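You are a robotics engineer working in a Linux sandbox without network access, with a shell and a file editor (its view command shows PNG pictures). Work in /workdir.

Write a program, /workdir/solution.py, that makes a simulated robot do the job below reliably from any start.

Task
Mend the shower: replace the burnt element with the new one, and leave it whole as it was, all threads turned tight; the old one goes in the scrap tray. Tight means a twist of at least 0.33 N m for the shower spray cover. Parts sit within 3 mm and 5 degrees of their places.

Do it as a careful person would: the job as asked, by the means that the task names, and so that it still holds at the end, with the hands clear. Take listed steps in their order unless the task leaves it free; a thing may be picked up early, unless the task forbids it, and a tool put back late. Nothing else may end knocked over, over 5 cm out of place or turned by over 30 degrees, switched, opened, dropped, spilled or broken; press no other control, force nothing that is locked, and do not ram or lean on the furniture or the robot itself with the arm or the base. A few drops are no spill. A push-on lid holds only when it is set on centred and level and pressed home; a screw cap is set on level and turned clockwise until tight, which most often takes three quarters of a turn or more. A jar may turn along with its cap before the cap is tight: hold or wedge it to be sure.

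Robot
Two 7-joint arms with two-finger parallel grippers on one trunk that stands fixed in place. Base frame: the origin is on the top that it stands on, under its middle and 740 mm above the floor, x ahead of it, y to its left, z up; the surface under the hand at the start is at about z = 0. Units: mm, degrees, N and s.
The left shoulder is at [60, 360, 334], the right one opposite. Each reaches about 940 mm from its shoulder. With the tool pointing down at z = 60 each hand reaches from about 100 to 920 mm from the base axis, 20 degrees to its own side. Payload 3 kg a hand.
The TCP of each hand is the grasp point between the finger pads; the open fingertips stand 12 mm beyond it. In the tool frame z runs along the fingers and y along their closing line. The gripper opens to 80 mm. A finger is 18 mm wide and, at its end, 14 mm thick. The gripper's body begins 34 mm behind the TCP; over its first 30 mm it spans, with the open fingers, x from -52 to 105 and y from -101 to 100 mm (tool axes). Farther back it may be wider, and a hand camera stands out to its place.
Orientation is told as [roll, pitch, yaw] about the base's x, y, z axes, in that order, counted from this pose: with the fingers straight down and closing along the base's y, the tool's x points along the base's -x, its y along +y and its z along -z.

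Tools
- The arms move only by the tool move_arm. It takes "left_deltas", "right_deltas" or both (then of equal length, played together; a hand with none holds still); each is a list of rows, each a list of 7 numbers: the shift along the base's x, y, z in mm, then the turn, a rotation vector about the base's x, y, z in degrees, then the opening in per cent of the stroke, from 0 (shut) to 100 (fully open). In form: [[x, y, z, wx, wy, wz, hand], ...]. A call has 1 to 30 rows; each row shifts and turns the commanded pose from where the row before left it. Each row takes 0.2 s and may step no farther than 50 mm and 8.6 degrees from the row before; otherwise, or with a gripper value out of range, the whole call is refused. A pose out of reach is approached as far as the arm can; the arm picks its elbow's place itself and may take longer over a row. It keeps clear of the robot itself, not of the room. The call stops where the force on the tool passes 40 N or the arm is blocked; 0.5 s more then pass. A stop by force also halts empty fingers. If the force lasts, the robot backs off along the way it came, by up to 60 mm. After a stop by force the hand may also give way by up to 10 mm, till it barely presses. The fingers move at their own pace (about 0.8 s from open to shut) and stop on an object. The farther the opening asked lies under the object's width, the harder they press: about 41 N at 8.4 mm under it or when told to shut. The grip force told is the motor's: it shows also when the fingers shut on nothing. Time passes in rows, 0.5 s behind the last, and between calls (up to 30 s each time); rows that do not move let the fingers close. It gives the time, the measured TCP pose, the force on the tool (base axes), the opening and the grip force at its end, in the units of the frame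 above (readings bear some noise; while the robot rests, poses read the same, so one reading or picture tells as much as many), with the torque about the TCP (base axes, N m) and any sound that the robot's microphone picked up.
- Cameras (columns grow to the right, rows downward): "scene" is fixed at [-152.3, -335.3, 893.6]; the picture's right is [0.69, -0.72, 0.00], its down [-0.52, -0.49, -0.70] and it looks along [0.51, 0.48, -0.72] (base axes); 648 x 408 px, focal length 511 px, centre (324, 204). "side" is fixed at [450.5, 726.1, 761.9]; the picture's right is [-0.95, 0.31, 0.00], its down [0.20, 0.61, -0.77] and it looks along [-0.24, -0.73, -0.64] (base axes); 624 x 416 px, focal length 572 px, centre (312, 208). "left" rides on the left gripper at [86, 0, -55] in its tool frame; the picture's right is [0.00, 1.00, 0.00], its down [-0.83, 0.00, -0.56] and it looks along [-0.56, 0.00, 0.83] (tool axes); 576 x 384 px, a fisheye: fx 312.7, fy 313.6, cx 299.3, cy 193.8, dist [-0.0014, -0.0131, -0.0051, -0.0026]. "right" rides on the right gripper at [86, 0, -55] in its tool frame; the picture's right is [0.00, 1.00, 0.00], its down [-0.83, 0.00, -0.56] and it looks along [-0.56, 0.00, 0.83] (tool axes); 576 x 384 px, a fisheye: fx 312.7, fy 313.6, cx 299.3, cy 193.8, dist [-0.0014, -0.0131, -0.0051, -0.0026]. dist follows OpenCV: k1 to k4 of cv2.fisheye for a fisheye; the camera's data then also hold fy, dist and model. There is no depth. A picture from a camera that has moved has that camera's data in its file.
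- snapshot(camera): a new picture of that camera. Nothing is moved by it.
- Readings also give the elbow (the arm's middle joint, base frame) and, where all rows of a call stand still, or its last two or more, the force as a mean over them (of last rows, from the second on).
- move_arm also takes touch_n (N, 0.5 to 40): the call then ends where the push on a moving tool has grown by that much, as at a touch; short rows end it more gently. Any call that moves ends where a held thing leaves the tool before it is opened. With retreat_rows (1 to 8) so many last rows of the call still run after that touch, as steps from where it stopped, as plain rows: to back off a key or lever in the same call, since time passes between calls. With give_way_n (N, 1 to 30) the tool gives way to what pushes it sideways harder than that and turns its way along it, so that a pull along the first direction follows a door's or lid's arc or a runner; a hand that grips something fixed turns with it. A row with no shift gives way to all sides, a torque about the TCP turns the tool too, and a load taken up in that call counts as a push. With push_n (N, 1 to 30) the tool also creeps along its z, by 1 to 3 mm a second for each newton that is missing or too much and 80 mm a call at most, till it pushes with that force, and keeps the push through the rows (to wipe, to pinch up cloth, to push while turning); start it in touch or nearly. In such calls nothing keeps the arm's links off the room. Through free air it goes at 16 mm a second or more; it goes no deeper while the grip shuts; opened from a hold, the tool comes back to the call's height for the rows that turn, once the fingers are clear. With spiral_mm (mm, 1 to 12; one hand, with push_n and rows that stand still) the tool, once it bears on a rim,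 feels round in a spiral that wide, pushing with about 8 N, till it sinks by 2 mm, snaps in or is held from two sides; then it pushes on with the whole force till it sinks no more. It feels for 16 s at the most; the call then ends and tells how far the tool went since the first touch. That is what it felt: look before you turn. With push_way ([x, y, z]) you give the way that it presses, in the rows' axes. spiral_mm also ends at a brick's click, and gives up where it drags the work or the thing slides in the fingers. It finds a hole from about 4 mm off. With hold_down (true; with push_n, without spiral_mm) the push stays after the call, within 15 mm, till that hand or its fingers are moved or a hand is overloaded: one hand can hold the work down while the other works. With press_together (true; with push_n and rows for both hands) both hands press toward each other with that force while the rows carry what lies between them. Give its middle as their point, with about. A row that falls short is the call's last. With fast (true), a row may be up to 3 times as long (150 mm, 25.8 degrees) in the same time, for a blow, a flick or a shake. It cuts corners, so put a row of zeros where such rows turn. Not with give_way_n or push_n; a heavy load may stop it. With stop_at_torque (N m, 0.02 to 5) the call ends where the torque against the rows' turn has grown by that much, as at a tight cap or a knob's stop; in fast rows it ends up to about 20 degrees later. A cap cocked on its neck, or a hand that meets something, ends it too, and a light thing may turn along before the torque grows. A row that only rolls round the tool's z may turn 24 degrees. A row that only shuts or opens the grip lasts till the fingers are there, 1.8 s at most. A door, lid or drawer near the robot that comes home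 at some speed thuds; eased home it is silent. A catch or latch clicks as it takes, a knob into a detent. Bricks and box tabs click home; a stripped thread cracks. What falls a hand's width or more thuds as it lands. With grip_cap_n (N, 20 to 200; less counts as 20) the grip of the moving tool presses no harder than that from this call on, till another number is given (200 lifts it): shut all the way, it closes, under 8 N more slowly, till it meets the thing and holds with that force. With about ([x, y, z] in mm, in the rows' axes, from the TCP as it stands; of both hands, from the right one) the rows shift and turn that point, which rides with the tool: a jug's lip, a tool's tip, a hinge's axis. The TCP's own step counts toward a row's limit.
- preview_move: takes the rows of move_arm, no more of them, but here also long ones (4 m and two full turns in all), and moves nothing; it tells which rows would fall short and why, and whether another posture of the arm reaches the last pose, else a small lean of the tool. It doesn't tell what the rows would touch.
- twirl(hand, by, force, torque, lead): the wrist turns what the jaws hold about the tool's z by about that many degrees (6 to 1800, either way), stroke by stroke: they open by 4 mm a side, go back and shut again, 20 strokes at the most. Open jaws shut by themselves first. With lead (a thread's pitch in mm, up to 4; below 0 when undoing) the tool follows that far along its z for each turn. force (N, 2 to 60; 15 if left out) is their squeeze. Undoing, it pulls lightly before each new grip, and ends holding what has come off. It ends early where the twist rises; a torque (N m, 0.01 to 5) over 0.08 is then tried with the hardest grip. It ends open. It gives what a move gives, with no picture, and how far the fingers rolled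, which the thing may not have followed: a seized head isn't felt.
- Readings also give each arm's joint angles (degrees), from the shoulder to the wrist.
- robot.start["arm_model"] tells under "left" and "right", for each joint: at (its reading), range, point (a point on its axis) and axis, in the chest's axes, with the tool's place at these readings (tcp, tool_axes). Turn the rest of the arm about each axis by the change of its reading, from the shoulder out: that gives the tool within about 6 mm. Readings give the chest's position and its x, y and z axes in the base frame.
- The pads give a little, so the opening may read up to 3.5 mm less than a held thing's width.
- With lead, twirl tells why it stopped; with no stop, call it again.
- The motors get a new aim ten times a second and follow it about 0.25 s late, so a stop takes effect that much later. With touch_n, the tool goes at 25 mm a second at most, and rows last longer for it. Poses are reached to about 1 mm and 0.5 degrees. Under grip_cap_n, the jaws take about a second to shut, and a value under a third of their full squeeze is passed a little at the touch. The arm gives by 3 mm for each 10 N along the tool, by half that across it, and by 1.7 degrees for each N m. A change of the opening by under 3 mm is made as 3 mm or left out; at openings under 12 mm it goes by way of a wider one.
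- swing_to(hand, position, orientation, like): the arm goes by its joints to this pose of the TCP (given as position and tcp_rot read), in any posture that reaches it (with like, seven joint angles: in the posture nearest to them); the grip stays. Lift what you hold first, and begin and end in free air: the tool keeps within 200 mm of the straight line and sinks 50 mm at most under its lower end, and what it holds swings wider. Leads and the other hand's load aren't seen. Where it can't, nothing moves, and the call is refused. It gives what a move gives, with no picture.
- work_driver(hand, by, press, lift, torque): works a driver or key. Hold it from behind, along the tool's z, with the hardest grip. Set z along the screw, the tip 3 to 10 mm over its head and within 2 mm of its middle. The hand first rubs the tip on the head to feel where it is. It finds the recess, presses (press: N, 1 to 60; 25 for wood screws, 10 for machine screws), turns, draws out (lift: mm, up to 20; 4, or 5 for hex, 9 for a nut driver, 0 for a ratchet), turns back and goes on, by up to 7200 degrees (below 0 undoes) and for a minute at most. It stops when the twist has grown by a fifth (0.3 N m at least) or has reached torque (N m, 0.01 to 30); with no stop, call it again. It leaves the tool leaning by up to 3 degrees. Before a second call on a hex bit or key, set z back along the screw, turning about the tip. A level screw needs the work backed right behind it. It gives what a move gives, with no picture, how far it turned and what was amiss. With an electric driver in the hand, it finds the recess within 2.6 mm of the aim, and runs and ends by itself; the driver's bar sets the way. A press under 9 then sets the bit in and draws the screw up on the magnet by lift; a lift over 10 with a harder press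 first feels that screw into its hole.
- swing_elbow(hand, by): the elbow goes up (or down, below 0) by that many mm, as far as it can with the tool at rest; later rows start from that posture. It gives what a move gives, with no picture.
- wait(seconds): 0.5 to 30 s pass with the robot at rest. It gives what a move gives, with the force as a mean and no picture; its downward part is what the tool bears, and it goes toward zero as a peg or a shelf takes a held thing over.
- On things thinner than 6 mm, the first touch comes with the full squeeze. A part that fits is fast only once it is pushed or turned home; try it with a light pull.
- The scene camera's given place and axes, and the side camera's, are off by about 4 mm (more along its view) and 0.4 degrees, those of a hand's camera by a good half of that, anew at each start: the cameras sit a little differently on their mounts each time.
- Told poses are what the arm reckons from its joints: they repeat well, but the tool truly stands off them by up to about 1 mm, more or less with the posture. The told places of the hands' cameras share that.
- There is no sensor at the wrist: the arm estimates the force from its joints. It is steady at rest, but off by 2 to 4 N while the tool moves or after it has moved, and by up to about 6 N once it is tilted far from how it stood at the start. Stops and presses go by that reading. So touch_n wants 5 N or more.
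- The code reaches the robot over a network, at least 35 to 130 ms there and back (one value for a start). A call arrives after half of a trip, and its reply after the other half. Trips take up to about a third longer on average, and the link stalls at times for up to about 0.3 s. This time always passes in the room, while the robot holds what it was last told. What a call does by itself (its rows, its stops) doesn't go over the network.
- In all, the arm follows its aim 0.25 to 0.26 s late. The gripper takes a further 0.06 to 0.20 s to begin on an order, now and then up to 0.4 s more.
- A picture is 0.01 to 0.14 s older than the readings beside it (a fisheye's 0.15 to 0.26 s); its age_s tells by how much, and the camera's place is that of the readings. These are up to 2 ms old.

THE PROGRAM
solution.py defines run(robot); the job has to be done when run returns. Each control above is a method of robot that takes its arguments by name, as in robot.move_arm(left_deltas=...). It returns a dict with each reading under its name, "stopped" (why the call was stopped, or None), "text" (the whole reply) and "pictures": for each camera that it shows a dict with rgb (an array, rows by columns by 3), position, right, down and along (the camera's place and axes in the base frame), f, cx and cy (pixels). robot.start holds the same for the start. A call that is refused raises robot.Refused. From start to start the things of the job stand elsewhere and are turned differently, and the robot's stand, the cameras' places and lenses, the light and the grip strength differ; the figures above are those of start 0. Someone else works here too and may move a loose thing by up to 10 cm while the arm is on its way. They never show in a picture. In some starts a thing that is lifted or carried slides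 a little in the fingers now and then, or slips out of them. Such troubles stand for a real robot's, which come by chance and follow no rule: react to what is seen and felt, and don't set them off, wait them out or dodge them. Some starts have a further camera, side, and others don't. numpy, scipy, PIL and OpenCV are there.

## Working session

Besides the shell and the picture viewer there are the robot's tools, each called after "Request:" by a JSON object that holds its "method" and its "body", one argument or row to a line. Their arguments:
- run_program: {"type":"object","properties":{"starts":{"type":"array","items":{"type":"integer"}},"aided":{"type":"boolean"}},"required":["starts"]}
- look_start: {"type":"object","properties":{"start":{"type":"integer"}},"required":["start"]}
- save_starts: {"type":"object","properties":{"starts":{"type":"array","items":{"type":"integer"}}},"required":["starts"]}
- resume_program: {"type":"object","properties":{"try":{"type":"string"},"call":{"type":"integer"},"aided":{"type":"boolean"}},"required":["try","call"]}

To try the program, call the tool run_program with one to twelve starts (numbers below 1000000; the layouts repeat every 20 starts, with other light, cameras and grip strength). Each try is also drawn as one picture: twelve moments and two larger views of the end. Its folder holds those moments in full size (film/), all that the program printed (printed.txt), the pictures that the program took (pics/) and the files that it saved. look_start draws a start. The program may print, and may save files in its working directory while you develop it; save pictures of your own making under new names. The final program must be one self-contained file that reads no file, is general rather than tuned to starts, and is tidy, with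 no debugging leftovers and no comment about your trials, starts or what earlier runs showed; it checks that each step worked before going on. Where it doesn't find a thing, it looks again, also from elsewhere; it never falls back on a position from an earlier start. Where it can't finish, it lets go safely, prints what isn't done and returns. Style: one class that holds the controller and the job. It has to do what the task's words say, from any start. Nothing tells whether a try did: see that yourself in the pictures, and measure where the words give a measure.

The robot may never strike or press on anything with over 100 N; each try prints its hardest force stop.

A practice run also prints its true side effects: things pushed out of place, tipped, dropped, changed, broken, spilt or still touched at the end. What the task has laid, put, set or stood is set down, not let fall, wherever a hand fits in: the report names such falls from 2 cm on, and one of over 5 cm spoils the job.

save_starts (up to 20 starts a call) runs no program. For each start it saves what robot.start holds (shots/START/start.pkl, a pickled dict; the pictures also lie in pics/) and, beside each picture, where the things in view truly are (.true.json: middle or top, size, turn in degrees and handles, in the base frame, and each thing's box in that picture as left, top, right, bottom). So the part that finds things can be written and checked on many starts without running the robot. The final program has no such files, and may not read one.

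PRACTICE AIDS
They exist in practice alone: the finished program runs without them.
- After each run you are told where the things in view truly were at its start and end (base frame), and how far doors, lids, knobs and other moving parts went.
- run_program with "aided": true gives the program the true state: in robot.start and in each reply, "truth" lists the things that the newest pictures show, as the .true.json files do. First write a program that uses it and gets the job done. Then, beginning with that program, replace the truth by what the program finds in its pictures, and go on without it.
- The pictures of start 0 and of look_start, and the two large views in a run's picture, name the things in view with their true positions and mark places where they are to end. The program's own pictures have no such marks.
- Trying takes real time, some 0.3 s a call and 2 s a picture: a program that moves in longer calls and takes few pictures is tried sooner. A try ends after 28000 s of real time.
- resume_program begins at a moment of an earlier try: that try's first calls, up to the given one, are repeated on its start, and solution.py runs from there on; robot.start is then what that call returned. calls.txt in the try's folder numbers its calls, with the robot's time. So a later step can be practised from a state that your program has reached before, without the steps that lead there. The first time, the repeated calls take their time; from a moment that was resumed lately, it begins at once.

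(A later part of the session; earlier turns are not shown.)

```bash
cd /workdir; cat src/c_*.py src/d_*.py
```

```text
# Finding the things of the job

def find_shower(views):
    """The shower's axis in plan: a pale dome with the cradle's wood all round its foot."""
    grid = plan_grid(*WORK_AREA, 4)
    dome = ring_mean(in_all(views, "pale", raised(grid, 148)), 4, 0, 26)
    foot = ring_mean(in_any(views, "wood", raised(grid, 14)), 4, 54, 62)
    score = dome * foot
    return grid[peak(score)] if score.max() > 0.25 else None


def find_cradle(views, axis):
    """The cradle's plate and cheeks, and the shower's pipe."""
    grid = plan_grid(axis, (130, 130), 2)
    table = in_any(views, "table", raised(grid, 6))
    _, _, yaw = fit_box(1 - table, table, grid, (64, 86), np.arange(-90, 90, 1.5), 8)
    pipe = np.array([axis + out * heading(yaw)[:2] for out in (75, 85, 95)])
    if in_all(views, "pale", raised(pipe, 55)).mean() < in_all(views, "pale", raised(2 * axis - pipe, 55)).mean():
        yaw += 180
    return dict(plate=block(axis, yaw, (64, 86), 15), cheeks=block(axis, yaw, (42, 72), 67),
                pipe=block(axis + 70 * heading(yaw)[:2], yaw, (36, 11), 68))


def find_board(views, name, half, height, known=()):
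    """Centre and yaw of a rectangle of one material that stands on the table, or None."""
    grid = raised(plan_grid(*WORK_AREA, 4), height)
    stuff = in_all(views, name, grid)
    for solid in known:
        stuff[distance_to(solid, raised(grid, 1)) < 12] = 0
    size = np.hypot(*half)
    score = ring_mean(stuff, 4, 0, min(half)) * ramp(ring_mean(in_any(views, "table", grid), 4, size, size + 30), 0, 0.3)
    if score.max() < 0.5:
        return None
    grid = plan_grid(grid[peak(score)], (size + 44, size + 44), 2)
    stuff = in_all(views, name, raised(grid, height))
    score, centre, yaw = fit_box(stuff, 1 - stuff, grid, half, np.arange(-90, 90, 3), 7)
    return (centre, yaw) if score > 0.4 else None


def find_leaflet(views):
    """The leaflet's stand, from the straight edge that it makes with the table."""
    grid = plan_grid((400, 0), (450, 750), 6)
    table = in_any(views, "table", raised(grid, 0))
    paper = np.minimum(1 - table, in_any(views, "pale", raised(grid, 0)))
    score, centre, yaw = fit_box(paper, table, grid, (97, 210), np.arange(-60, 60, 2), 18, front_only=True)
    return block(centre, yaw, (100, 230), 270, slope=2.0) if score > 0.2 else None


def loose_things(views, name, radius, height, count=3):
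    """Places where a thing of about this radius and material may lie, the likeliest first."""
    grid = raised(plan_grid(*WORK_AREA, 3), height)
    stuff = in_all(views, name, grid)
    ground = np.max([in_any(views, kind, grid) for kind in ("table", "wood", "red")], 0)
    around = ring_mean(ground, 3, 1.3 * radius + 12, 1.3 * radius + 30)
    score = ring_mean(stuff, 3, 0, radius) * around ** 2
    return [place for place, strength in blobs(score, grid, count, 2 * radius) if strength > 0.1]


def find_standing(view, part, near):
    """Where in plan a round part stands on the table close to near, or None."""
    rings = np.concatenate([circle(height * UP, UP, radius) for height, radius in part["rings"]])
    tries = plan_grid(near, (12, 12), 6).reshape(-1, 2)
    start = max(tries, key=lambda place: outline_contrast(view, part["look"], rings + at(place, 0), 6)[0])
    fit, contrast = fit_outline([view], part["look"], lambda place: [rings + at(place, 0)], start, (3, 3))
    return fit if contrast > 0.45 else None


def slanted(yaw, slant):
    return heading(yaw) * np.cos(np.radians(slant)) + UP * np.sin(np.radians(slant))


def find_lying(views, name, near, reach=20):
    """Middle of the body of an element that lies or leans close to near, and the way its pins point; or None."""
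    grid = plan_grid(near, (reach + 32, reach + 32), 1.5)
    stuff = in_all(views[:1], name, raised(grid, near[2]))
    score, centre, yaw = fit_box(stuff, 1 - stuff, grid, (ELEMENT_BODY / 2, 10), np.arange(0, 180, 7.5), 6)
    if score < 0.35:
        return None

    def ceramic_ends(fit):
        axis = slanted(*fit[3:])
        return [cylinder(fit[:3] + out * axis, axis, ELEMENT_RADIUS, length) for out, length in ((-15.25, 10.5), (17.75, 5.5))]

    def unlikely(fit):
        lowest = fit[2] - ELEMENT_BODY / 2 * abs(np.sin(np.radians(fit[4]))) - ELEMENT_RADIUS * np.cos(np.radians(fit[4]))
        return 0.0015 * abs(fit[4]) + 0.03 * abs(lowest - near[2] + ELEMENT_RADIUS)

    def pins(fit):
        """How much more brass there is just beyond the base than farther out."""
        axis = slanted(*fit[3:])
        close, far = (np.concatenate([circle(fit[:3] + out * axis, axis, 6, 24) for out in outs]) for outs in ((23, 25), (31, 33)))
        return np.mean([np.sort(sample(view, "brass", close))[-6:].mean() - sample(view, "brass", far).mean() for view in views])

    fits = [fit_outline(views, name, ceramic_ends, [*centre, near[2] + abs(slant) / 3, yaw + way, slant], (3, 3, 2, 8, 8), unlikely, (3, 1.5))
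            for way in (0, 180) for slant in (0, -22, 22)]
    fit, contrast = max(fits, key=lambda found: found[1] - unlikely(found[0]) + 0.1 * pins(found[0]))
    return (fit[:3], slanted(*fit[3:])) if contrast > 0.22 and pins(fit) > 0.4 else None


class ShowerRepair:
    """The controller of both arms, what is known of the table, and the job."""

    def __init__(self, robot):
        self.robot = robot
        self.reading = robot.start
        chest = np.array(robot.start["chest position"], float)
        self.shoulder = {hand: chest + robot.start["arm_model"][hand]["point"][1] for hand in SIDE}
        self.aim = {hand: self.pose(hand) for hand in SIDE}
        self.opening = dict.fromkeys(SIDE, 80)
        self.load = dict.fromkeys(SIDE)
        self.tint = {}
        self.mount = {hand: np.zeros(6) for hand in SIDE}
        self.solids = {hand: column(self.shoulder[hand] - [15, 0, 0], 100, 400) for hand in SIDE}
        self.solids["trunk"] = column(chest, 50, 900)
        self.overview = []
        self.fitter = self.helper = None
        self.axis = self.top = None
        self.datum = 0
        self.places, self.turned = {}, {}
        self.retries = 0

    # Readings

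    def pose(self, hand):
        rotation = Rotation.from_euler("xyz", self.reading[f"{hand}_tcp_rot"], degrees=True)
        return np.array(self.reading[f"{hand}_position"], float), rotation.as_matrix() @ DOWN

    def yaw(self, hand):
        return yaw_and_lean(self.pose(hand)[1])[0]

    def force(self, hand):
        return np.array(self.reading.get(f"{hand}_mean force", self.reading[f"{hand}_wrist_force"]), float)

    def width(self, hand):
        return self.reading[f"{hand}_gripper_width"]

    def last_joint(self, hand):
        return self.reading[f"{hand}_joint angles"][6]

    def look(self, hand):
        self.move(hand)
        picture = self.robot.snapshot(camera=hand)["pictures"][hand]
        if hand not in self.tint:
            self.tint[hand] = [np.median(tint[60:300, 40:-40]) for tint in tints(picture["rgb"])[1:]]
        view = dict(origin=np.array(picture["position"], float), dist=picture["dist"], hand=hand,
                    axes=np.array([picture[way] for way in ("right", "down", "along")], float),
                    focal=np.array([picture["f"], picture["fy"]]),
                    centre=np.array([picture["cx"], picture["cy"]]) - 0.5,
                    **materials(picture["rgb"], self.tint[hand]))
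        view = corrected(view, self.mount[hand])
        view["seen"] = past_the_hand(view, *self.pose(hand), self.width(hand))
        return view

    def unhidden(self, views, but=None):
        """The views less what the tall or pale things of the scene may fill."""
        left_out = (but, "plate", "rest", "tray", "burnt element", "new element")
        return [without(view, [solid for name, solid in self.solids.items() if name not in left_out]) for view in views]

    # What an arm can reach, and what it would touch

    def wrist(self, hand, position, axes):
        """The wrist's distance and bearing from the shoulder, and the last joint's angle with the elbow up."""
        flange = position - 207 * axes[:, 2] - self.shoulder[hand]
        outward = heading(bearing(flange))
        reach = np.linalg.norm(flange - 88 * unit(outward - (outward @ axes[:, 2]) * axes[:, 2]))
        roll = SIDE[hand] * (yaw_and_lean(axes)[0] - bearing(flange))
        return reach, bearing(flange), ROLL_MIDDLE + wrap(roll - ROLL_MIDDLE)

    def easy_yaw(self, hand, position):
        """The yaw that leaves the last joint in the middle of its range."""
        return bearing(at(position, 0) - self.shoulder[hand]) + SIDE[hand] * ROLL_MIDDLE

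    def strain(self, hand, position, axes):
        """Under 1 where the arm takes a pose with its elbow up; the less, the easier."""
        reach, _, roll = self.wrist(hand, position, axes)
        return max((300 - reach) / 65, (reach - 600) / 90, (abs(roll - ROLL_MIDDLE) - 90) / 60, 0)

    def gaps(self, points, poses, but=()):
        """For each pose, the least distance of these tool points from the things of the scene."""
        positions, axes = (np.array(part) for part in zip(*poses))
        placed = positions[:, None] + points @ axes.transpose(0, 2, 1)
        gaps = [distance_to(solid, placed).min(1) for name, solid in self.solids.items() if name not in but]
        return np.min([np.full(len(poses), np.inf), *gaps], 0)

    def carried(self, hand, width=None):
        """Points on the fingers and on their load, in the tool's frame."""
        fingers = hand_points(self.width(hand) if width is None else width)[0]
        return np.concatenate([fingers, self.load[hand]["points"]]) if self.load[hand] else fingers

    def clearance(self, hand, poses, width=None, but=()):
        """For each pose, the room round the hand and its load, and the room under its body."""
        body = hand_points(0)[1]
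        floor = [position[2] + (body @ axes[2]).min() for position, axes in poses]
        return np.minimum(self.gaps(np.concatenate([self.carried(hand, width), body]), poses, but), floor)

    def waypoints(self, hand, start, goal, step=45):
        """Poses from start to goal on an arc round the shoulder, turning the way that the last joint allows."""
        (yaw, lean), (goal_yaw, goal_lean) = yaw_and_lean(start[1]), yaw_and_lean(goal[1])
        spin, shoulder = wrap(goal_yaw - yaw), self.shoulder[hand]
        if abs(spin) > 5:
            (_, way, roll), (_, goal_way, goal_roll) = self.wrist(hand, *start), self.wrist(hand, *goal)
            roll += 360 * round((self.last_joint(hand) - roll) / 360)
            spin += 360 * round((SIDE[hand] * (goal_roll - roll) + wrap(goal_way - way) - spin) / 360)
        first, last = (np.array([apart(p, shoulder), bearing(p - shoulder), p[2]]) for p in (start[0], goal[0]))
        length = np.linalg.norm((last - first) * [1, np.radians(max(first[0], last[0])), 1])
        count = max(1, int(np.ceil(max(length / step, (abs(spin) + np.linalg.norm(goal_lean - lean)) / 8))))
        poses = []
        for share in np.linspace(0, 1, count + 1):
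            radius, angle, height = first + share * (last - first)
            poses.append((at(shoulder + radius * heading(angle), height),
                          attitude(yaw + share * spin, lean + share * (goal_lean - lean))))
        return poses

    def rows(self, hand, poses):
        opening = float(self.opening[hand]) / 0.8
        return [[*(p1 - p0).tolist(), *Rotation.from_matrix(r1 @ r0.T).as_rotvec(degrees=True).tolist(), opening]
                for (p0, r0), (p1, r1) in zip(poses, poses[1:])]

    def route(self, hand, goal):
        """Straight up, across no higher than is needed but over all loose things, and straight down."""
        start = self.pose(hand)
        lowest = LOOSE_TOP + self.carried(hand)[:, 2].max() if apart(start[0], goal[0]) > 30 else 0
        for level in max(lowest, min(start[0][2], goal[0][2])) + np.arange(0, 330, 15):
            across = [(at(position, max(position[2], level)), axes) for position, axes in (start, goal)]
            if self.clearance(hand, self.waypoints(hand, *across, 25), but=(*SIDE, "trunk")).min() > 14:
                break
        return [start, *across, goal]

    def in_reach(self, hand, goal, *further):
        stops = self.route(hand, goal) + list(further)
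        across = self.waypoints(hand, *stops[1:3])
        across = [across[i] for i in np.linspace(0, len(across) - 1, min(len(across), 20)).round().astype(int)]
        rows = self.rows(hand, [stops[0], *across, *stops[3:]])
        try:
            return "every row is in reach" in self.robot.preview_move(**{f"{hand}_deltas": rows})["text"]
        except self.robot.Refused:
            return False

    # Moving

    def play(self, hand, poses, **options):
        """Take the aim through these poses; tells whether the move ran to its end."""
        for first in range(0, len(poses) - 1, 30):
            stretch = poses[first:first + 31]
            self.reading = self.robot.move_arm(**{f"{hand}_deltas": self.rows(hand, stretch)}, **options)
            ended = not self.reading["stopped"] and "out of reach" not in self.reading["text"]
            self.aim[hand] = stretch[-1] if ended else self.pose(hand)
            self.check_loads()
            if not ended:
                return False
        return True

    def move(self, hand, position=None, axes=None, opening=None, step=45, rest=0, **options):
        start = self.aim[hand]
        goal = start[0] if position is None else position, start[1] if axes is None else axes
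        self.opening[hand] = self.opening[hand] if opening is None else opening
        return self.play(hand, self.waypoints(hand, start, goal, step) + [goal] * rest, **options)

    def shift(self, hand, by, **options):
        return self.move(hand, self.aim[hand][0] + by, **options)

    def back_off(self, hand, by, **options):
        return self.shift(hand, -by * self.aim[hand][1][:, 2], **options)

    def roll(self, hand, by, rise=0, **options):
        """Turn the tool about the vertical; gives how far it turned."""
        (position, axes), before = self.aim[hand], self.last_joint(hand)
        shares = np.linspace(0, 1, int(abs(by) / 22) + 2)
        poses = [(position + share * rise * UP, turn(share * by * UP) @ axes) for share in shares]
        return by if self.play(hand, poses, **options) else SIDE[hand] * (self.last_joint(hand) - before)

    def settle(self, hand, tip=(0, 0, 0)):
        """In free air, take out what a point of the tool stands off its aim."""
        goal = self.aim[hand]
        for _ in range(3):
            position, axes = self.pose(hand)
            miss = goal[0] - position + (goal[1] - axes) @ tip
            if np.linalg.norm(miss * [1, 1, 0.5]) < 0.5:
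                break
            self.shift(hand, 0.7 * miss)
        self.aim[hand] = goal

    def travel(self, hand, goal):
        start, *stops = self.route(hand, goal)
        self.aim[hand] = start
        for position, axes in stops:
            there = np.allclose(position, self.aim[hand][0], atol=0.3) and np.allclose(axes, self.aim[hand][1], atol=0.004)
            if not there and not self.move(hand, position, axes):
                raise RuntimeError(f"the {hand} hand was stopped on its way")

    def go_to_first(self, hand, goals, needed=True):
        """Travel to the first of these poses that is in reach; gives that pose."""
        for goal in goals[:30]:
            if self.in_reach(hand, goal):
                self.travel(hand, goal)
                return goal
        if needed:
            raise RuntimeError(f"the {hand} hand can't get where it is needed")
        return None

    def stand_by(self, hand):
        """Wait high up on the hand's own side."""
        place = self.shoulder[hand] + [370, SIDE[hand] * 230, 60]
        if apart(place, self.pose(hand)[0]) > 20:
            self.go_to_first(hand, [(place + rise * UP, attitude(SIDE[hand] * yaw))
                                    for yaw in (-10, 50, -70) for rise in (0, -120)])

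    def views_of(self, hand, target, distance, slant=0, yaws=None):
        """A view of target from about that far and that many degrees off the vertical, facing one of these ways.

        It comes in a list, which is empty if the hand can't get there.
        """
        yaws = [self.yaw(hand)] if yaws is None else yaws
        poses, costs = [], []
        for farther, turned, off in itertools.product((1, 1.15, 1.35, 1.6, 2), range(-180, 180, 20), (12, 22, 0)):
            yaw, pitch = yaws[0] + turned, CAMERA_SLANT - slant - off
            axes = attitude(yaw, pitch * heading(yaw + 90))
            position = target + farther * distance * slanted(yaw + 180, 90 - slant) - axes @ CAMERA
            strain = self.strain(hand, position, axes)
            if strain < 1:
                poses.append((position, axes))
                costs.append(2 * farther + np.abs(wrap(yaw - np.array(yaws))).min() / 60 + abs(off - 12) / 25 + strain)
        clear = self.clearance(hand, poses) > 18 if poses else []
        there = self.go_to_first(hand, [poses[i] for i in np.argsort(costs) if clear[i]], needed=False)
        return [self.look(hand)] if there else []

    # Gripping and pressing

    def grip(self, hand, width, strength):
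        """Shut the jaws; tells whether they hold something of this width."""
        self.move(hand, opening=0, rest=2, grip_cap_n=strength)
        return abs(self.width(hand) - width) < 3.5

    def note_load(self, hand, name, centre, axis):
        """Note how a part lies in the tool's frame, and the yaw at which it would be turned as at the start."""
        part = PARTS[name]
        points = cylinder(centre, axis, footprint(part), part["height"]) if "rings" in part else element_points(centre, axis)
        self.solids.pop(name, None)
        self.load[hand] = dict(name=name, centre=centre, axis=axis, points=points, width=self.width(hand),
                               yaw=self.yaw(hand) - self.turned.get(name, 0))

    def let_go(self, hand, opening):
        if load := self.load[hand]:
            self.turned[load["name"]] = self.yaw(hand) - load["yaw"]
        self.load[hand] = None
        self.move(hand, opening=min(opening, 80), rest=1)

    def check_loads(self):
        for hand, load in self.load.items():
            if load and abs(self.width(hand) - load["width"]) > 4:
                self.load[hand] = None
                self.places[load["name"]] = self.pose(hand)[0][:2]
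                if apart(self.pose(hand)[0], self.axis) < 100:
                    self.note_shower(180, sure=False)
                raise RuntimeError(f"the {load['name']} slipped out of the {hand} hand")

    def approach(self, hand, position, step=4):
        """Go on slowly, ready to stop at a touch; tells whether the way was free."""
        return any(self.move(hand, position, step=step, touch_n=9) for _ in range(2))

    def press(self, hand, lowest, limit):
        """Go down in small steps, yielding sideways, to this push or to a snap; gives the push and if it snapped."""
        self.move(hand, rest=2)
        idle, push = self.force(hand), np.zeros(3)
        while push[2] < limit and self.pose(hand)[0][2] > lowest and self.aim[hand][0][2] > lowest - 15:
            ended = self.shift(hand, at(0.15 * push[:2] * (push[2] > 3), -1.5), rest=2)
            push = self.force(hand) - idle
            snapped = "snap" in str(self.reading.get("heard"))
            if snapped or not ended:
                return limit, snapped
        return push[2], False

    def relax(self, hand):
        """Take the push off by aiming at where the hand is."""
        self.move(hand, self.pose(hand)[0])

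    def touch_down(self, hand, *heights):
        """Lower the tool to a light touch that is expected at one of these heights; gives its height, or None."""
        for height in heights:
            if self.aim[hand][0][2] > height + 4:
                self.approach(hand, at(self.aim[hand][0], height + 3), step=3)
            if self.press(hand, height - 6, 4.5)[0] >= 4.5:
                touched = self.pose(hand)[0][2]
                self.relax(hand)
                return touched
        return None

    def set_down(self, hand, poses, opening):
        """At the first of these poses that is in reach, lower the load till it touches, and let go."""
        load = self.load[hand]
        above, axes = self.go_to_first(hand, [(position + 25 * UP, axes) for position, axes in poses])
        height = above[2] - 25
        touched = self.touch_down(hand, height, height - 8)
        place = self.pose(hand)[0] + axes @ load["centre"]
        if touched is None or touched > height + 15:
            self.solids[f"obstacle {len(self.solids)}"] = column(place, 30, 30)
            raise RuntimeError(f"the {load['name']} did not meet the place meant for it")
        self.let_go(hand, opening)
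        self.note_place(load["name"], place)
        self.back_off(hand, 30, step=10)
```

```bash
cd /workdir; sed -n 1,340p src/e_*.py
```

```text
    # Getting to know the table

    def survey(self):
        """Look down with both hands till the shower is found; the arm farther from it becomes the fitter."""
        for x, y, z in ((220, 175, 440), (330, 260, 500), (200, 300, 480)):
            for hand in sorted(SIDE, key=lambda hand: SIDE[hand] * self.pose(hand)[0][1]):
                axes = attitude(0, (0, 28, 0))
                self.opening[hand] = 0
                self.travel(hand, (np.array([x, SIDE[hand] * y, z]) - axes @ CAMERA, axes))
            self.overview += [self.look(hand) for hand in SIDE]
            self.axis = find_shower(self.overview)
            if self.axis is not None:
                break
        else:
            raise RuntimeError("the shower was not found")
        self.helper, self.fitter = sorted(SIDE, key=lambda h: apart(self.axis, self.shoulder[h]) - 20 * SIDE[h])
        self.note_shower(PARTS["cover"]["top"], sure=False)

    def note_shower(self, top, sure=True):
        """Note how high the shower stands; a height that isn't sure is felt before it is relied on."""
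        self.top = top if sure else None
        shoulder = top - 17 if top > PARTS["cover"]["top"] - 5 else RIM_TOP
        self.solids.update(body=column(self.axis, 51, shoulder), stack=column(self.axis, 30, top))

    def note_surroundings(self):
        if leaflet := find_leaflet(self.overview):
            self.solids["leaflet"] = leaflet
        self.solids.update(find_cradle(self.overview, self.axis))
        views = self.unhidden(self.overview)
        self.note_tray(views)
        if rest := find_board(views, "wood", (25, 50), 14, [self.solids["plate"]]):
            self.solids["rest"] = block(*rest, (25, 50), 20)
        for place in loose_things(views, "pale", 13, 14, count=1):
            self.note_place("new element", place)

    def note_tray(self, views):
        if tray := find_board(views, "red", (50, 60), 28):
            self.places["tray"], self.solids["tray"] = tray[0], block(*tray, (50, 60), 30, rounding=10, wall=4)
        return tray is not None

    def note_place(self, name, place):
        part = PARTS[name]
        self.places[name] = place[:2]
        self.solids[name] = column(place, footprint(part), part["height"] if "rings" in part else 30)

    def calibrate(self, hand):
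        """See the cover's holes from several sides: gives the camera's true mount and the shower's axis."""
        top = at(self.axis, PARTS["cover"]["top"])
        sightings = [(view, spray_holes(view, top)) for view in self.overview if view["hand"] == hand]
        close = 0
        for turned in (-110, 0, 110, 55, -55, -140, 140):
            yaw = self.easy_yaw(hand, top) + SIDE[hand] * turned
            for view in self.views_of(hand, top, 135, slant=30, yaws=[yaw]):
                sightings.append((view, spray_holes(view, top)))
                close += sightings[-1][1] is not None
            if close >= 3:
                error, axis, worst = fit_mount([pair for pair in sightings if pair[1] is not None], top[2])
                if worst < 6:
                    break
        else:
            raise RuntimeError("the cover's holes could not be measured")
        self.mount[hand], self.axis = self.mount[hand] + error, axis
        self.overview = [corrected(view, error) if view["hand"] == hand else view for view in self.overview]
        self.note_shower(top[2], sure=False)

    def prepare(self):
        self.survey()
        self.note_surroundings()
        for hand, other in ((self.helper, self.fitter), (self.fitter, self.helper)):
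            self.stand_by(other)
            self.calibrate(hand)
        self.note_surroundings()
        excess = self.shower_top() - PARTS["cover"]["top"]
        if abs(excess) > 3:
            raise RuntimeError("the cover was not felt where it was seen")
        self.datum += excess
        self.note_shower(PARTS["cover"]["top"])

    # Finding loose things again, for they may have been moved

    def search_views(self, hand, name):
        """Views from over where a thing was last known to be, then from over the rest of the table."""
        near = [(at(self.places[name], 0), distance) for distance in (240, 330)] if name in self.places else []
        wide = [(at(self.axis + offset, 0), 400) for offset in ((-40, -170), (-40, 170), (130, -300), (130, 300))]
        for target, distance in near + wide:
            yield from self.unhidden(self.views_of(hand, target, distance), name)

    def guesses(self, hand, name, radius, height):
        if name in self.places:
            yield self.places[name]
        for view in self.search_views(hand, name):
            yield from loose_things([view], PARTS[name]["look"], radius, height)

    def locate_part(self, name):
        """Where a round part stands on the table."""
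        hand, part = self.fitter, PARTS[name]
        for guess in self.guesses(hand, name, part["rings"][-2][1], 0.7 * part["height"]):
            for view in self.unhidden(self.views_of(hand, at(guess, part["height"]), 150, slant=20), name):
                place = find_standing(view, part, guess)
                if place is not None:
                    self.note_place(name, place)
                    return place
        raise RuntimeError(f"the {name} was not found standing")

    def lying_at(self, place):
        """The middle of an element that lies at this place in plan, on whatever is there."""
        floors = [floor for name, floor in (("plate", 14), ("rest", 14), ("tray", TRAY_FLOOR)) if name in self.solids
                  and distance_to(dict(self.solids[name], wall=np.inf), at(place, 0)) < -8]
        return at(place, max(floors, default=0) + ELEMENT_RADIUS)

    def locate_element(self, hand, name):
        """The middle of an element's body and the way its pins point, seen from above and from the side."""
        look = PARTS[name]["look"]
        for guess in self.guesses(hand, name, 13, 14):
            views = self.unhidden(self.views_of(hand, self.lying_at(guess), 200))
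            if found := views and find_lying(views, look, self.lying_at(guess), reach=100):
                sides = [bearing(found[1]) + 90, bearing(found[1]) - 90]
                views += self.unhidden(self.views_of(hand, found[0], 170, slant=25, yaws=sides))
                if found := find_lying(views, look, self.lying_at(found[0])):
                    self.note_place(name, found[0])
                    return found
        raise RuntimeError(f"the {name} was not found")

    def locate_tray(self):
        """Find the scrap tray; gives the view that shows it."""
        for view in self.search_views(self.fitter, "tray"):
            if self.note_tray([view]):
                return view
        raise RuntimeError("the scrap tray was not found")

    def free_places(self, near, *hands):
        """Bare places on the table within easy reach of these hands; roomy ones close to near come first."""
        grid = plan_grid(*WORK_AREA, 10)
        bare = ring_mean(in_any(self.overview, "table", raised(grid, 0)), 10, 0, 80)[::2, ::2] > 0.93
        places = raised(grid[::2, ::2][bare], 1)
        for hand in hands:
            radius = np.linalg.norm(places[:, :2] - self.shoulder[hand][:2], axis=1)
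            places = places[(radius > 340) & (radius < 640) & (places[:, 0] > 150)]
        wanted = {"new element": 185, "left": 230, "right": 230}
        crowding = np.max([wanted.get(name, 135) - distance_to(solid, places) for name, solid in self.solids.items()], 0)
        return places[np.argsort(np.linalg.norm(places[:, :2] - near[:2], axis=1) + 4 * np.maximum(crowding, 0))]

    # Working on the shower

    def grip_height(self, name, on_table=False):
        part = PARTS[name]
        return (part["height"] if on_table else part["top"] + self.datum) - part["depth"]

    def hold_from_above(self, name):
        """Shut the fitter's jaws on the top of a part."""
        hand, part = self.fitter, PARTS[name]
        if not self.grip(hand, part["width"], part["grip"] + 3 * self.retries):
            raise RuntimeError(f"the {name} was not gripped")
        length = part["height"] if "rings" in part else ELEMENT_BODY
        self.note_load(hand, name, (length / 2 - part["depth"]) * UP, UP)

    def over_shower(self, height, yaw=None, tip=UP):
        """Bring the fitter's tool onto the shower's axis, leant so that this point of it is on the axis too."""
        hand = self.fitter
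        middle = self.easy_yaw(hand, self.axis)
        yaw = middle if yaw is None else middle + np.clip(wrap(yaw - middle), -ROLL_SPAN, ROLL_SPAN)
        self.travel(hand, (at(self.axis, height), attitude(yaw) @ turn(np.degrees(np.cross(unit(tip), UP)))))

    def feel_top(self, push=0):
        """Feel with the shut fingertips how high the shower stands, and press on it with this force."""
        hand, tool_over_top = self.fitter, FINGERTIP + self.datum
        expected = self.solids["stack"]["top"] + tool_over_top
        self.over_shower(expected + 16, self.yaw(hand))
        self.move(hand, opening=0, grip_cap_n=20)
        touched = self.touch_down(hand, expected, SOCKET_TOP + tool_over_top)
        if touched is None:
            raise RuntimeError("the shower was not felt")
        if push:
            self.press(hand, touched - 5, push)
            touched = self.pose(hand)[0][2]
        self.move(hand, at(self.axis, touched + 16))
        self.note_shower(touched - tool_over_top)

    def shower_top(self):
        if self.top is None:
            self.feel_top()
        return self.top

    def excess(self, name):
        """How far a part in the shower stands over its right height; None if it isn't in the shower."""
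        part = PARTS[name]
        return self.shower_top() - part["top"] if self.shower_top() > (part["top"] + part["below"]) / 2 else None

    def reach_round(self, name, yaw=None):
        """Bring the open jaws down round the part on top of the shower."""
        hand, height = self.fitter, self.grip_height(name) + self.excess(name)
        self.opening[hand] = min(80, PARTS[name]["width"] + 26)
        self.over_shower(height + 26, yaw)
        self.note_shower(self.top, sure=False)
        if not self.approach(hand, at(self.axis, height)):
            raise RuntimeError(f"something is in the way of the {name}")
        self.settle(hand)

    def lift_off(self, name):
        """Grip the part that the jaws are round and draw it straight up, clear of what stays in the shower."""
        hand, part = self.fitter, PARTS[name]
        self.hold_from_above(name)
        clear = at(self.axis, part["below"] + self.grip_height(name, on_table=True) + 16)
        if not any(self.move(hand, clear, step=6) for _ in range(3)):
            self.let_go(hand, 80)
            raise RuntimeError(f"the {name} does not come off")
        self.note_shower(part["below"])

    def lower_in(self, name, tip, offset=(0, 0)):
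        """Lower the held part till it touches; gives how far it then stands over its seat."""
        hand, seat = self.fitter, self.grip_height(name) + PARTS[name].get("thread", 0)
        if self.approach(hand, at(self.axis + offset, seat + 11), step=5):
            self.settle(hand, tip)
        touched = self.touch_down(hand, seat + 1)
        if touched is None:
            raise RuntimeError(f"the {name} met nothing in the shower")
        return touched - seat

    def press_home(self, name):
        """Push the held part into its snap fit; tells whether it was heard to snap."""
        _, snapped = self.press(self.fitter, self.grip_height(name) - 6, PARTS[name]["push"])
        self.relax(self.fitter)
        return snapped

    def leave_in_shower(self, name, excess):
        part = PARTS[name]
        self.note_shower(part["top"] + part.get("thread", 0) + excess, sure=False)
        self.let_go(self.fitter, part["width"] + 26)

    def sits(self, name, snapped=False):
        """Whether a part is in its place. If its snap wasn't heard, it is pressed with the fingertips first."""
        part, excess = PARTS[name], self.excess(name)
        if excess is not None and excess < 3.5 and "push" in part and not snapped:
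            self.feel_top(part["push"])
            excess = self.excess(name)
        return excess is not None and excess < part.get("thread", 0) + 2

    # The round parts

    def park(self, name):
        """Stand the held part on a free place of the table."""
        hand, height = self.fitter, self.grip_height(name, on_table=True)
        poses = [(at(place, height), attitude(self.easy_yaw(hand, place)))
                 for place in self.free_places(self.axis, hand)[:40]]
        self.set_down(hand, list(itertools.compress(poses, self.clearance(hand, poses, 80) > 15)), 80)

    def take_off(self, name):
        if self.excess(name) is not None:
            if "thread" in PARTS[name]:
                self.unscrew_cover()
            else:
                self.reach_round(name)
            self.lift_off(name)
            self.park(name)
        self.locate_part(name)

    def part_grips(self, name, place):
        """Two grips of a standing part, crosswise if there is room; the second suits its way back to the shower."""
        hand, options = self.fitter, []
        best = self.easy_yaw(hand, self.axis) + self.turned.get(name, 0)
        for turned, across in itertools.product(range(-180, 180, 15), (90, -90, 55, -55, 0)):
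            poses = [(place, attitude(best + turned + across)), (place, attitude(best + turned))]
            strain = max(self.strain(hand, *pose) for pose in poses)
            if strain < 1.5:
                room = self.clearance(hand, poses, 80, but=[name]).min()
                options.append((abs(turned) / 40 + (90 - abs(across)) / 8 + 2 * max(0, 10 - room) + strain, poses))
        for _, (first, second) in sorted(options, key=lambda option: option[0])[:12]:
            if self.in_reach(hand, (place + 28 * UP, first[1]), first):
                return first, second
        raise RuntimeError(f"the {name} is out of reach")

    def pick_part(self, name):
        """Take a part from the table; a first grip at right angles centres it between the fingers."""
        hand, part = self.fitter, PARTS[name]
        self.opening[hand] = 80
        place = at(self.locate_part(name), self.grip_height(name, on_table=True))
        first, second = self.part_grips(name, place)
        self.travel(hand, (place + 28 * UP, first[1]))
        self.solids.pop(name)
        if not self.approach(hand, place):
            raise RuntimeError(f"something is in the way of the {name}")
        for pose in (first, second):
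            self.travel(hand, pose)
            self.settle(hand)
            seen = find_standing(self.look(hand), part, place)
            if seen is None or apart(seen, place) > 6:
                raise RuntimeError(f"the {name} is no longer where it was seen")
            if pose is first:
                self.grip(hand, part["width"], 20)
                self.let_go(hand, 80)
        self.hold_from_above(name)

    def put_back(self, name):
        hand, part, snapped = self.fitter, PARTS[name], False
        length = self.grip_height(name, on_table=True)
        for _ in range(5):
            if self.sits(name, snapped):
                return
            if self.excess(name) is None:
                self.pick_part(name)
                self.over_shower(part["below"] + length + 10, self.load[hand]["yaw"])
            else:
                off_middle = wrap(self.yaw(hand) - self.easy_yaw(hand, self.axis))
                self.reach_round(name, self.yaw(hand) - np.copysign(90, off_middle))
                self.hold_from_above(name)
            excess = self.lower_in(name, length * UP)
            snapped = "push" in part and excess < 4 and self.press_home(name)
            self.leave_in_shower(name, 0 if snapped else excess)
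        raise RuntimeError(f"the {name} does not go into its place")

    # The cover's thread

    def roll_room(self, way):
        """How far the fitter's wrist can turn anticlockwise (1) or clockwise (-1)."""
        return SIDE[self.fitter] * (ROLL_MIDDLE - self.last_joint(self.fitter)) + way * ROLL_SPAN

    def wind_back(self, way, rise):
        """Open the jaws and set them for a stroke round the cover, which stands this far up its thread."""
        hand = self.fitter
        position = at(self.axis, self.grip_height("cover") + np.clip(rise, 0, PARTS["cover"]["thread"]))
        self.let_go(hand, 76)
        self.aim[hand] = self.pose(hand)
        self.move(hand, position, attitude(self.yaw(hand)), grip_cap_n=200)
        self.roll(hand, self.roll_room(-way))
        self.settle(hand)

    def stroke(self, way, rise, strength, most=np.inf):
        """Turn the cover up (1) or down (-1) its thread, by this many mm at the most; gives its new rise."""
        hand = self.fitter
        self.wind_back(way, rise)
        if not self.grip(hand, PARTS["cover"]["width"], strength):
            raise RuntimeError("the cover was not gripped")
        by = way * min(abs(self.roll_room(way)), 360 * most / PITCH)
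        guard = dict(stop_at_torque=0.9) if way < 0 else {}
        return rise + PITCH * self.roll(hand, by, PITCH * by / 360, **guard) / 360

    def unscrew_cover(self):
        """Turn the cover till it follows a light pull."""
        hand, part, rise = self.fitter, PARTS["cover"], self.excess("cover")
```

```bash
cd /workdir; sed -n 341,660p src/e_*.py
```

```text
        self.reach_round("cover")
        self.note_shower(part["top"] + part["thread"], sure=False)
        for _ in range(9):
            rise = self.stroke(1, rise, part["grip"] + 3 * self.retries)
            if rise > part["thread"] - 0.6:
                height = self.pose(hand)[0][2]
                self.shift(hand, 5 * UP, rest=1)
                if self.pose(hand)[0][2] > height + 3:
                    return
                self.relax(hand)
        raise RuntimeError("the cover does not come off its thread")

    def tighten(self, rise):
        """Turn the cover on till its twist has been felt; tells whether it was."""
        hand = self.fitter
        for _ in range(3):
            self.wind_back(-1, rise)
            self.reading = self.robot.twirl(hand=hand, by=540, force=25, lead=PITCH, torque=TIGHT)
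            self.aim[hand], rise = self.pose(hand), 0
            if any(words in str(self.reading["stopped"]) for words in ("torque asked for", "too hard")):
                return True
        return False

    def screw_on_cover(self):
        hand, part = self.fitter, PARTS["cover"]
        self.put_back("cover")
        rise = self.excess("cover")
        self.reach_round("cover")
        for _ in range(6):
            if rise > 1.8:
                rise = self.stroke(-1, rise, 25, most=rise - 1.3)
        tight = self.tighten(rise)
        self.let_go(hand, 80)
        self.note_shower(part["top"] + 1, sure=False)
        home = self.shower_top() < part["top"] + 1.3
        if not home and self.retries < 2:
            self.unscrew_cover()
            self.lift_off("cover")
        if not (tight and home):
            raise RuntimeError("the cover is not screwed home")

    # Elements that lie on the table

    def element_grips(self, hand, centre, axis, for_passing):
        """Grips of a lying element as (pose, opening, width), the best first."""
        normal = unit(UP - axis[2] * axis)
        square = np.column_stack([axis, np.cross(-normal, axis), -normal])
        if for_passing:
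            kinds = itertools.product([0], [10.5], range(-30, 31, 10), (0, 15))
        else:
            leans = range(-40, 41, 10)
            kinds = itertools.product((0, 180, 90, -90, 25, -25, 155, -155), (0, 10, -10), leans, leans)
        groups = {}
        for spin, along, roll, pitch in kinds:
            endways = abs(spin) == 90
            axes = square @ turn((roll, 0, 0)) @ turn((0, -pitch, 0)) @ turn((0, 0, spin))
            position = centre + (PIN_LENGTH / 2 if endways else along) * axis - 4.5 * axes[:, 2]
            strain = self.strain(hand, position, axes)
            if strain < (1 if for_passing else 1.3) and not (endways and (along or abs(pitch) > 10)):
                cost = np.hypot(roll, pitch) / 8 + abs(along) / 10 + 3 * endways + 4 * (spin % 90 != 0) + 4 * strain ** 2
                for opening in (62,) if endways else (50,) if spin % 90 else (42, 33):
                    group = groups.setdefault((opening, 46 if endways else 22), [])
                    group.append((position, axes, cost + (opening == 33)))
        grips, elements = [], ("new element", "burnt element")
        for (opening, width), group in groups.items():
            fingers, body = hand_points(opening)
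            lifts = [max(0, 2.5 - position[2] - (fingers @ axes[2]).min()) for position, axes, _ in group]
            poses = [(position + lift * UP, axes) for (position, axes, _), lift in zip(group, lifts)]
            backed = [(position - 25 * axes[:, 2], axes) for position, axes in poses]
            tips, rooms = (np.minimum(self.gaps(points, poses, elements), self.gaps(points, backed, elements))
                           for points in (fingers, body))
            for pose, (_, axes, cost), lift, tip, room in zip(poses, group, lifts, tips, rooms):
                room = min(room, pose[0][2] + (body @ axes[2]).min())
                if lift < 5 and tip > (3 if for_passing else -1.5) and room > (9 if for_passing else 4):
                    grips.append((cost + lift + 1.5 * max(0, 6 - tip) + 0.6 * max(0, 18 - room), pose, opening, width))
        return [grip[1:] for grip in sorted(grips, key=lambda grip: grip[0])]

    def pins_in_place(self, hand, centre, axis):
        """Whether the hand's camera shows the pins of an element that is taken to lie so, pointing toward it."""
        view, across = self.look(hand), self.pose(hand)[1][:, 1]
        axes = np.column_stack([across, np.cross(axis, across), axis])
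        found = find_pair(view, view["brass"], centre + PINS_OUT * axis, axes, 10)
        return found is not None and np.linalg.norm(found[0]) < 4.5

    def pick_element(self, hand, name, centre, axis, for_passing):
        """Pick up a lying element, for passing with its pins toward the camera; tells if there was a grip for it."""
        for (position, axes), opening, width in self.element_grips(hand, centre, axis, for_passing)[:20]:
            above = position - 28 * axes[:, 2], axes
            if self.in_reach(hand, above, (position, axes)):
                break
        else:
            return False
        self.opening[hand] = opening
        self.travel(hand, above)
        self.settle(hand)
        if not self.approach(hand, position):
            raise RuntimeError(f"something is in the way of the {name}")
        self.settle(hand)
        if for_passing and not self.pins_in_place(hand, centre, axis) or not self.grip(hand, width, 30):
            raise RuntimeError(f"the {name} is no longer where it was seen")
        centre, axis = axes.T @ (centre - position), axes.T @ axis
        if width < ELEMENT_BODY:
            centre, axis = centre * [1, 0, 1], unit(axis * [1, 0, 1])
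        self.note_load(hand, name, centre, axis)
        self.back_off(hand, 28, step=8)
        return True

    def lay_down(self, hand, places, floor=0):
        """Lay the held element on the best of these places, as level as the hand allows."""
        load, points = self.load[hand], self.carried(hand)
        opening, poses, costs = load["width"] + 20, [], []
        for (rank, place), yaw, pitch in itertools.product(enumerate(places), range(0, 360, 20), range(-39, 40, 13)):
            axes = attitude(yaw, pitch * heading(yaw + 90))
            axis = axes @ load["axis"]
            position = at(place - axes @ load["centre"], floor - (points @ axes[2]).min())
            cost = rank / 4 + 3 * self.strain(hand, position, axes) + 4 * abs(axis[2]) + abs(pitch) / 100
            if load["name"] == "new element":
                cost += 3 * self.strain(self.helper, at(place, 16), attitude(bearing(axis) + 180))
            poses.append((position, axes))
            costs.append(cost)
        costs = costs + 0.3 * np.maximum(0, 20 - self.clearance(hand, poses, opening))
        self.set_down(hand, [poses[i] for i in np.argsort(costs)], opening)

    def put_down(self, hand):
        """Put what the hand holds where it can stay."""
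        name = self.load[hand]["name"]
        if "rings" in PARTS[name]:
            self.park(name)
        elif name == "burnt element":
            self.locate_tray()
            self.lay_down(hand, [at(self.places["tray"], 0)], TRAY_FLOOR)
        else:
            self.lay_down(hand, self.free_places(self.pose(hand)[0], hand, self.helper)[:24:3])

    def fetch_element(self, name, hand, other, for_passing):
        """Have this hand pick up an element; one that lies awkwardly is laid elsewhere first, by either hand."""
        for _ in range(3):
            self.stand_by(other)
            lying = self.locate_element(hand, name)
            if self.pick_element(hand, name, *lying, for_passing):
                return hand
            if for_passing and self.pick_element(hand, name, *lying, False):
                self.put_down(hand)
                continue
            self.stand_by(hand)
            if not self.pick_element(other, name, *self.locate_element(other, name), False):
                break
            if not for_passing:
                return other
            self.put_down(other)
        raise RuntimeError(f"the {name} could not be picked up")

    # The burnt element

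    def scrapped(self):
        """Whether something burnt is seen to lie in the tray."""
        view = self.locate_tray()
        grid = raised(plan_grid(self.places["tray"], (80, 80), 2), TRAY_FLOOR + ELEMENT_RADIUS)
        inside = distance_to(dict(self.solids["tray"], wall=np.inf), raised(grid, 0)) < -10
        return ring_mean(in_all([view], "dark", grid), 2, 0, 8)[inside].max() > 0.6

    def scrap_old_element(self):
        name = "burnt element"
        if self.excess(name) is not None:
            self.reach_round(name)
            self.lift_off(name)
            self.put_down(self.fitter)
        elif self.scrapped():
            return
        else:
            self.put_down(self.fetch_element(name, self.fitter, self.helper, False))
            self.stand_by(self.helper)
        if not self.scrapped():
            raise RuntimeError("the burnt element is not in the tray")

    # The new element

    def socket_yaw(self):
        """The direction of the line through the empty socket's two holes."""
        hand, socket = self.fitter, at(self.axis, SOCKET_TOP)
        for turned in (0, 80, -80):
            for view in self.views_of(hand, socket, 130, slant=20, yaws=[self.easy_yaw(hand, socket) + turned]):
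                found = find_pair(view, -view["light"], socket, np.eye(3), 4)
                if found and np.linalg.norm(found[0]) < 2.5:
                    return found[1]
        raise RuntimeError("the socket's holes were not found")

    def pass_element(self):
        """The fitter takes the new element from the helper by its head, crosswise to the helper's jaws."""
        helper, fitter, load = self.helper, self.fitter, self.load[self.helper]
        taking = attitude(0, (SIDE[helper] * 45, 0, 0))
        pins, jaws, tool_y = taking[:, 2], SIDE[helper] * heading(0), heading(90)
        giving = np.column_stack([pins, jaws, np.cross(pins, jaws)])
        giving = giving @ np.column_stack([load["axis"], tool_y, np.cross(load["axis"], tool_y)]).T
        to_head, options = (ELEMENT["depth"] - ELEMENT_BODY / 2) * pins, []
        for centre in np.array(list(itertools.product((420, 380, 340), (0, 70, -70), (220, 260, 300))), float):
            pose = centre - giving @ load["centre"], giving
            rolled = [(centre + to_head, taking @ turn(roll * UP)) for roll in range(0, 360, 45)]
            if min(self.clearance(helper, [pose]).min(), self.clearance(fitter, rolled).min()) > 30:
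                options.append((centre[2] + abs(centre[1]) + 2 * max(0, 140 - apart(centre, self.axis)), pose))
        position, _ = self.go_to_first(helper, [pose for _, pose in sorted(options, key=lambda option: option[0])])
        centre = position + giving @ load["centre"]
        self.settle(helper)
        self.opening[fitter] = 44
        self.travel(fitter, (centre + to_head - 90 * pins, taking))
        self.move(fitter, centre + to_head - 30 * pins)
        if not self.pins_in_place(helper, centre, pins):
            raise RuntimeError("the new element has slid in the fingers")
        if not self.approach(fitter, centre + to_head):
            raise RuntimeError("the new element could not be passed over")
        self.settle(fitter)
        self.hold_from_above("new element")
        self.let_go(helper, 80)
        self.back_off(helper, 30)
        self.shift(helper, 20 * pins)

    def measure_pins(self):
        """Roll the element before the helper's camera: gives its pins' middle and direction in the fitter's frame."""
        fitter, (position, start) = self.fitter, self.aim[self.fitter]
        middle = (self.load[fitter]["centre"][2] + PINS_OUT) * UP
        rows, places, directions = [], [], []
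        for roll in (0, 90, 180, 135, 45):
            self.move(fitter, position, start @ turn(SIDE[fitter] * roll * UP))
            view = self.look(self.helper)
            tool, axes = self.pose(fitter)
            if found := find_pair(view, view["brass"], tool + axes @ middle, axes, 10):
                rows.append(np.hstack([np.eye(2), (axes.T @ start)[:2, :2]]))
                places.append(found[0])
                directions.append(found[1])
            if len(places) == 3:
                offset = np.linalg.lstsq(np.vstack(rows), np.concatenate(places), rcond=None)[0][:2]
                return middle + at(offset, 0), directions[0] + wrap(np.array(directions) - directions[0], 180).mean()
        raise RuntimeError("the new element's pins were not seen")

    def plug_in_element(self):
        hand, name = self.fitter, "new element"
        if self.sits(name):
            return
        if self.excess(name) is not None:
            self.reach_round(name)
            self.lift_off(name)
            self.put_down(hand)
        holes = self.socket_yaw()
        self.fetch_element(name, self.helper, hand, True)
        self.pass_element()
        tip, direction = self.measure_pins()
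        self.back_off(self.helper, 60)
        self.stand_by(self.helper)
        middle = self.easy_yaw(hand, self.axis)
        self.over_shower(self.grip_height(name) + 22, middle + wrap(holes + direction - middle, 180), tip)
        for offset in [(0, 0), *(1.6 * heading(angle)[:2] for angle in range(0, 360, 60)), (0, 0)]:
            excess = self.lower_in(name, tip, offset)
            if excess < 4.3:
                break
        snapped = self.press_home(name)
        if snapped or excess < 4.3:
            self.leave_in_shower(name, 0)
        if self.load[hand] or not self.sits(name, snapped):
            raise RuntimeError("the new element did not go into its socket")

    # The job

    def withdraw(self):
        """Take both hands clear, putting down what they hold."""
        for hand in sorted(SIDE, key=lambda hand: self.load[hand] is not None):
            if not self.load[hand]:
                self.let_go(hand, self.width(hand) + 22)
            if self.pose(hand)[0][2] < 340:
                self.back_off(hand, 70, step=12)
            if self.load[hand]:
                self.put_down(hand)
            self.stand_by(hand)

    def let_down(self):
        """The last resort: set each load down right where it is."""
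        for hand in SIDE:
            if self.load[hand]:
                self.touch_down(hand, self.carried(hand)[:, 2].max())
                self.let_go(hand, 80)
                self.back_off(hand, 70, step=12)

    def attempt(self, step, tries):
        """Do a step, starting afresh from empty hands after a setback; tells whether it got done."""
        for self.retries in range(tries):
            try:
                if self.retries:
                    self.withdraw()
                step()
                return True
            except (RuntimeError, ValueError, self.robot.Refused) as setback:
                print(f"Setback: {setback}")
        return False

    def mend(self):
        steps = {
            "find the shower": self.prepare,
            "take off the cover": lambda: self.take_off("cover"),
            "take off the strainer": lambda: self.take_off("strainer"),
            "take off the chamber with its seal": lambda: self.take_off("chamber"),
            "lay the burnt element in the scrap tray": self.scrap_old_element,
            "plug in the new element": self.plug_in_element,
            "put back the chamber with its seal": lambda: self.put_back("chamber"),
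            "put back the strainer": lambda: self.put_back("strainer"),
            "screw on the cover": self.screw_on_cover,
        }
        undone = list(itertools.dropwhile(lambda what: self.attempt(steps[what], 6), steps))
        if not self.attempt(self.withdraw, 3):
            self.attempt(self.let_down, 1)
            undone.append("take the hands clear")
        print(f"Not done: {'; '.join(undone)}." if undone else "The shower is mended.")


def run(robot):
    ShowerRepair(robot).mend()
```

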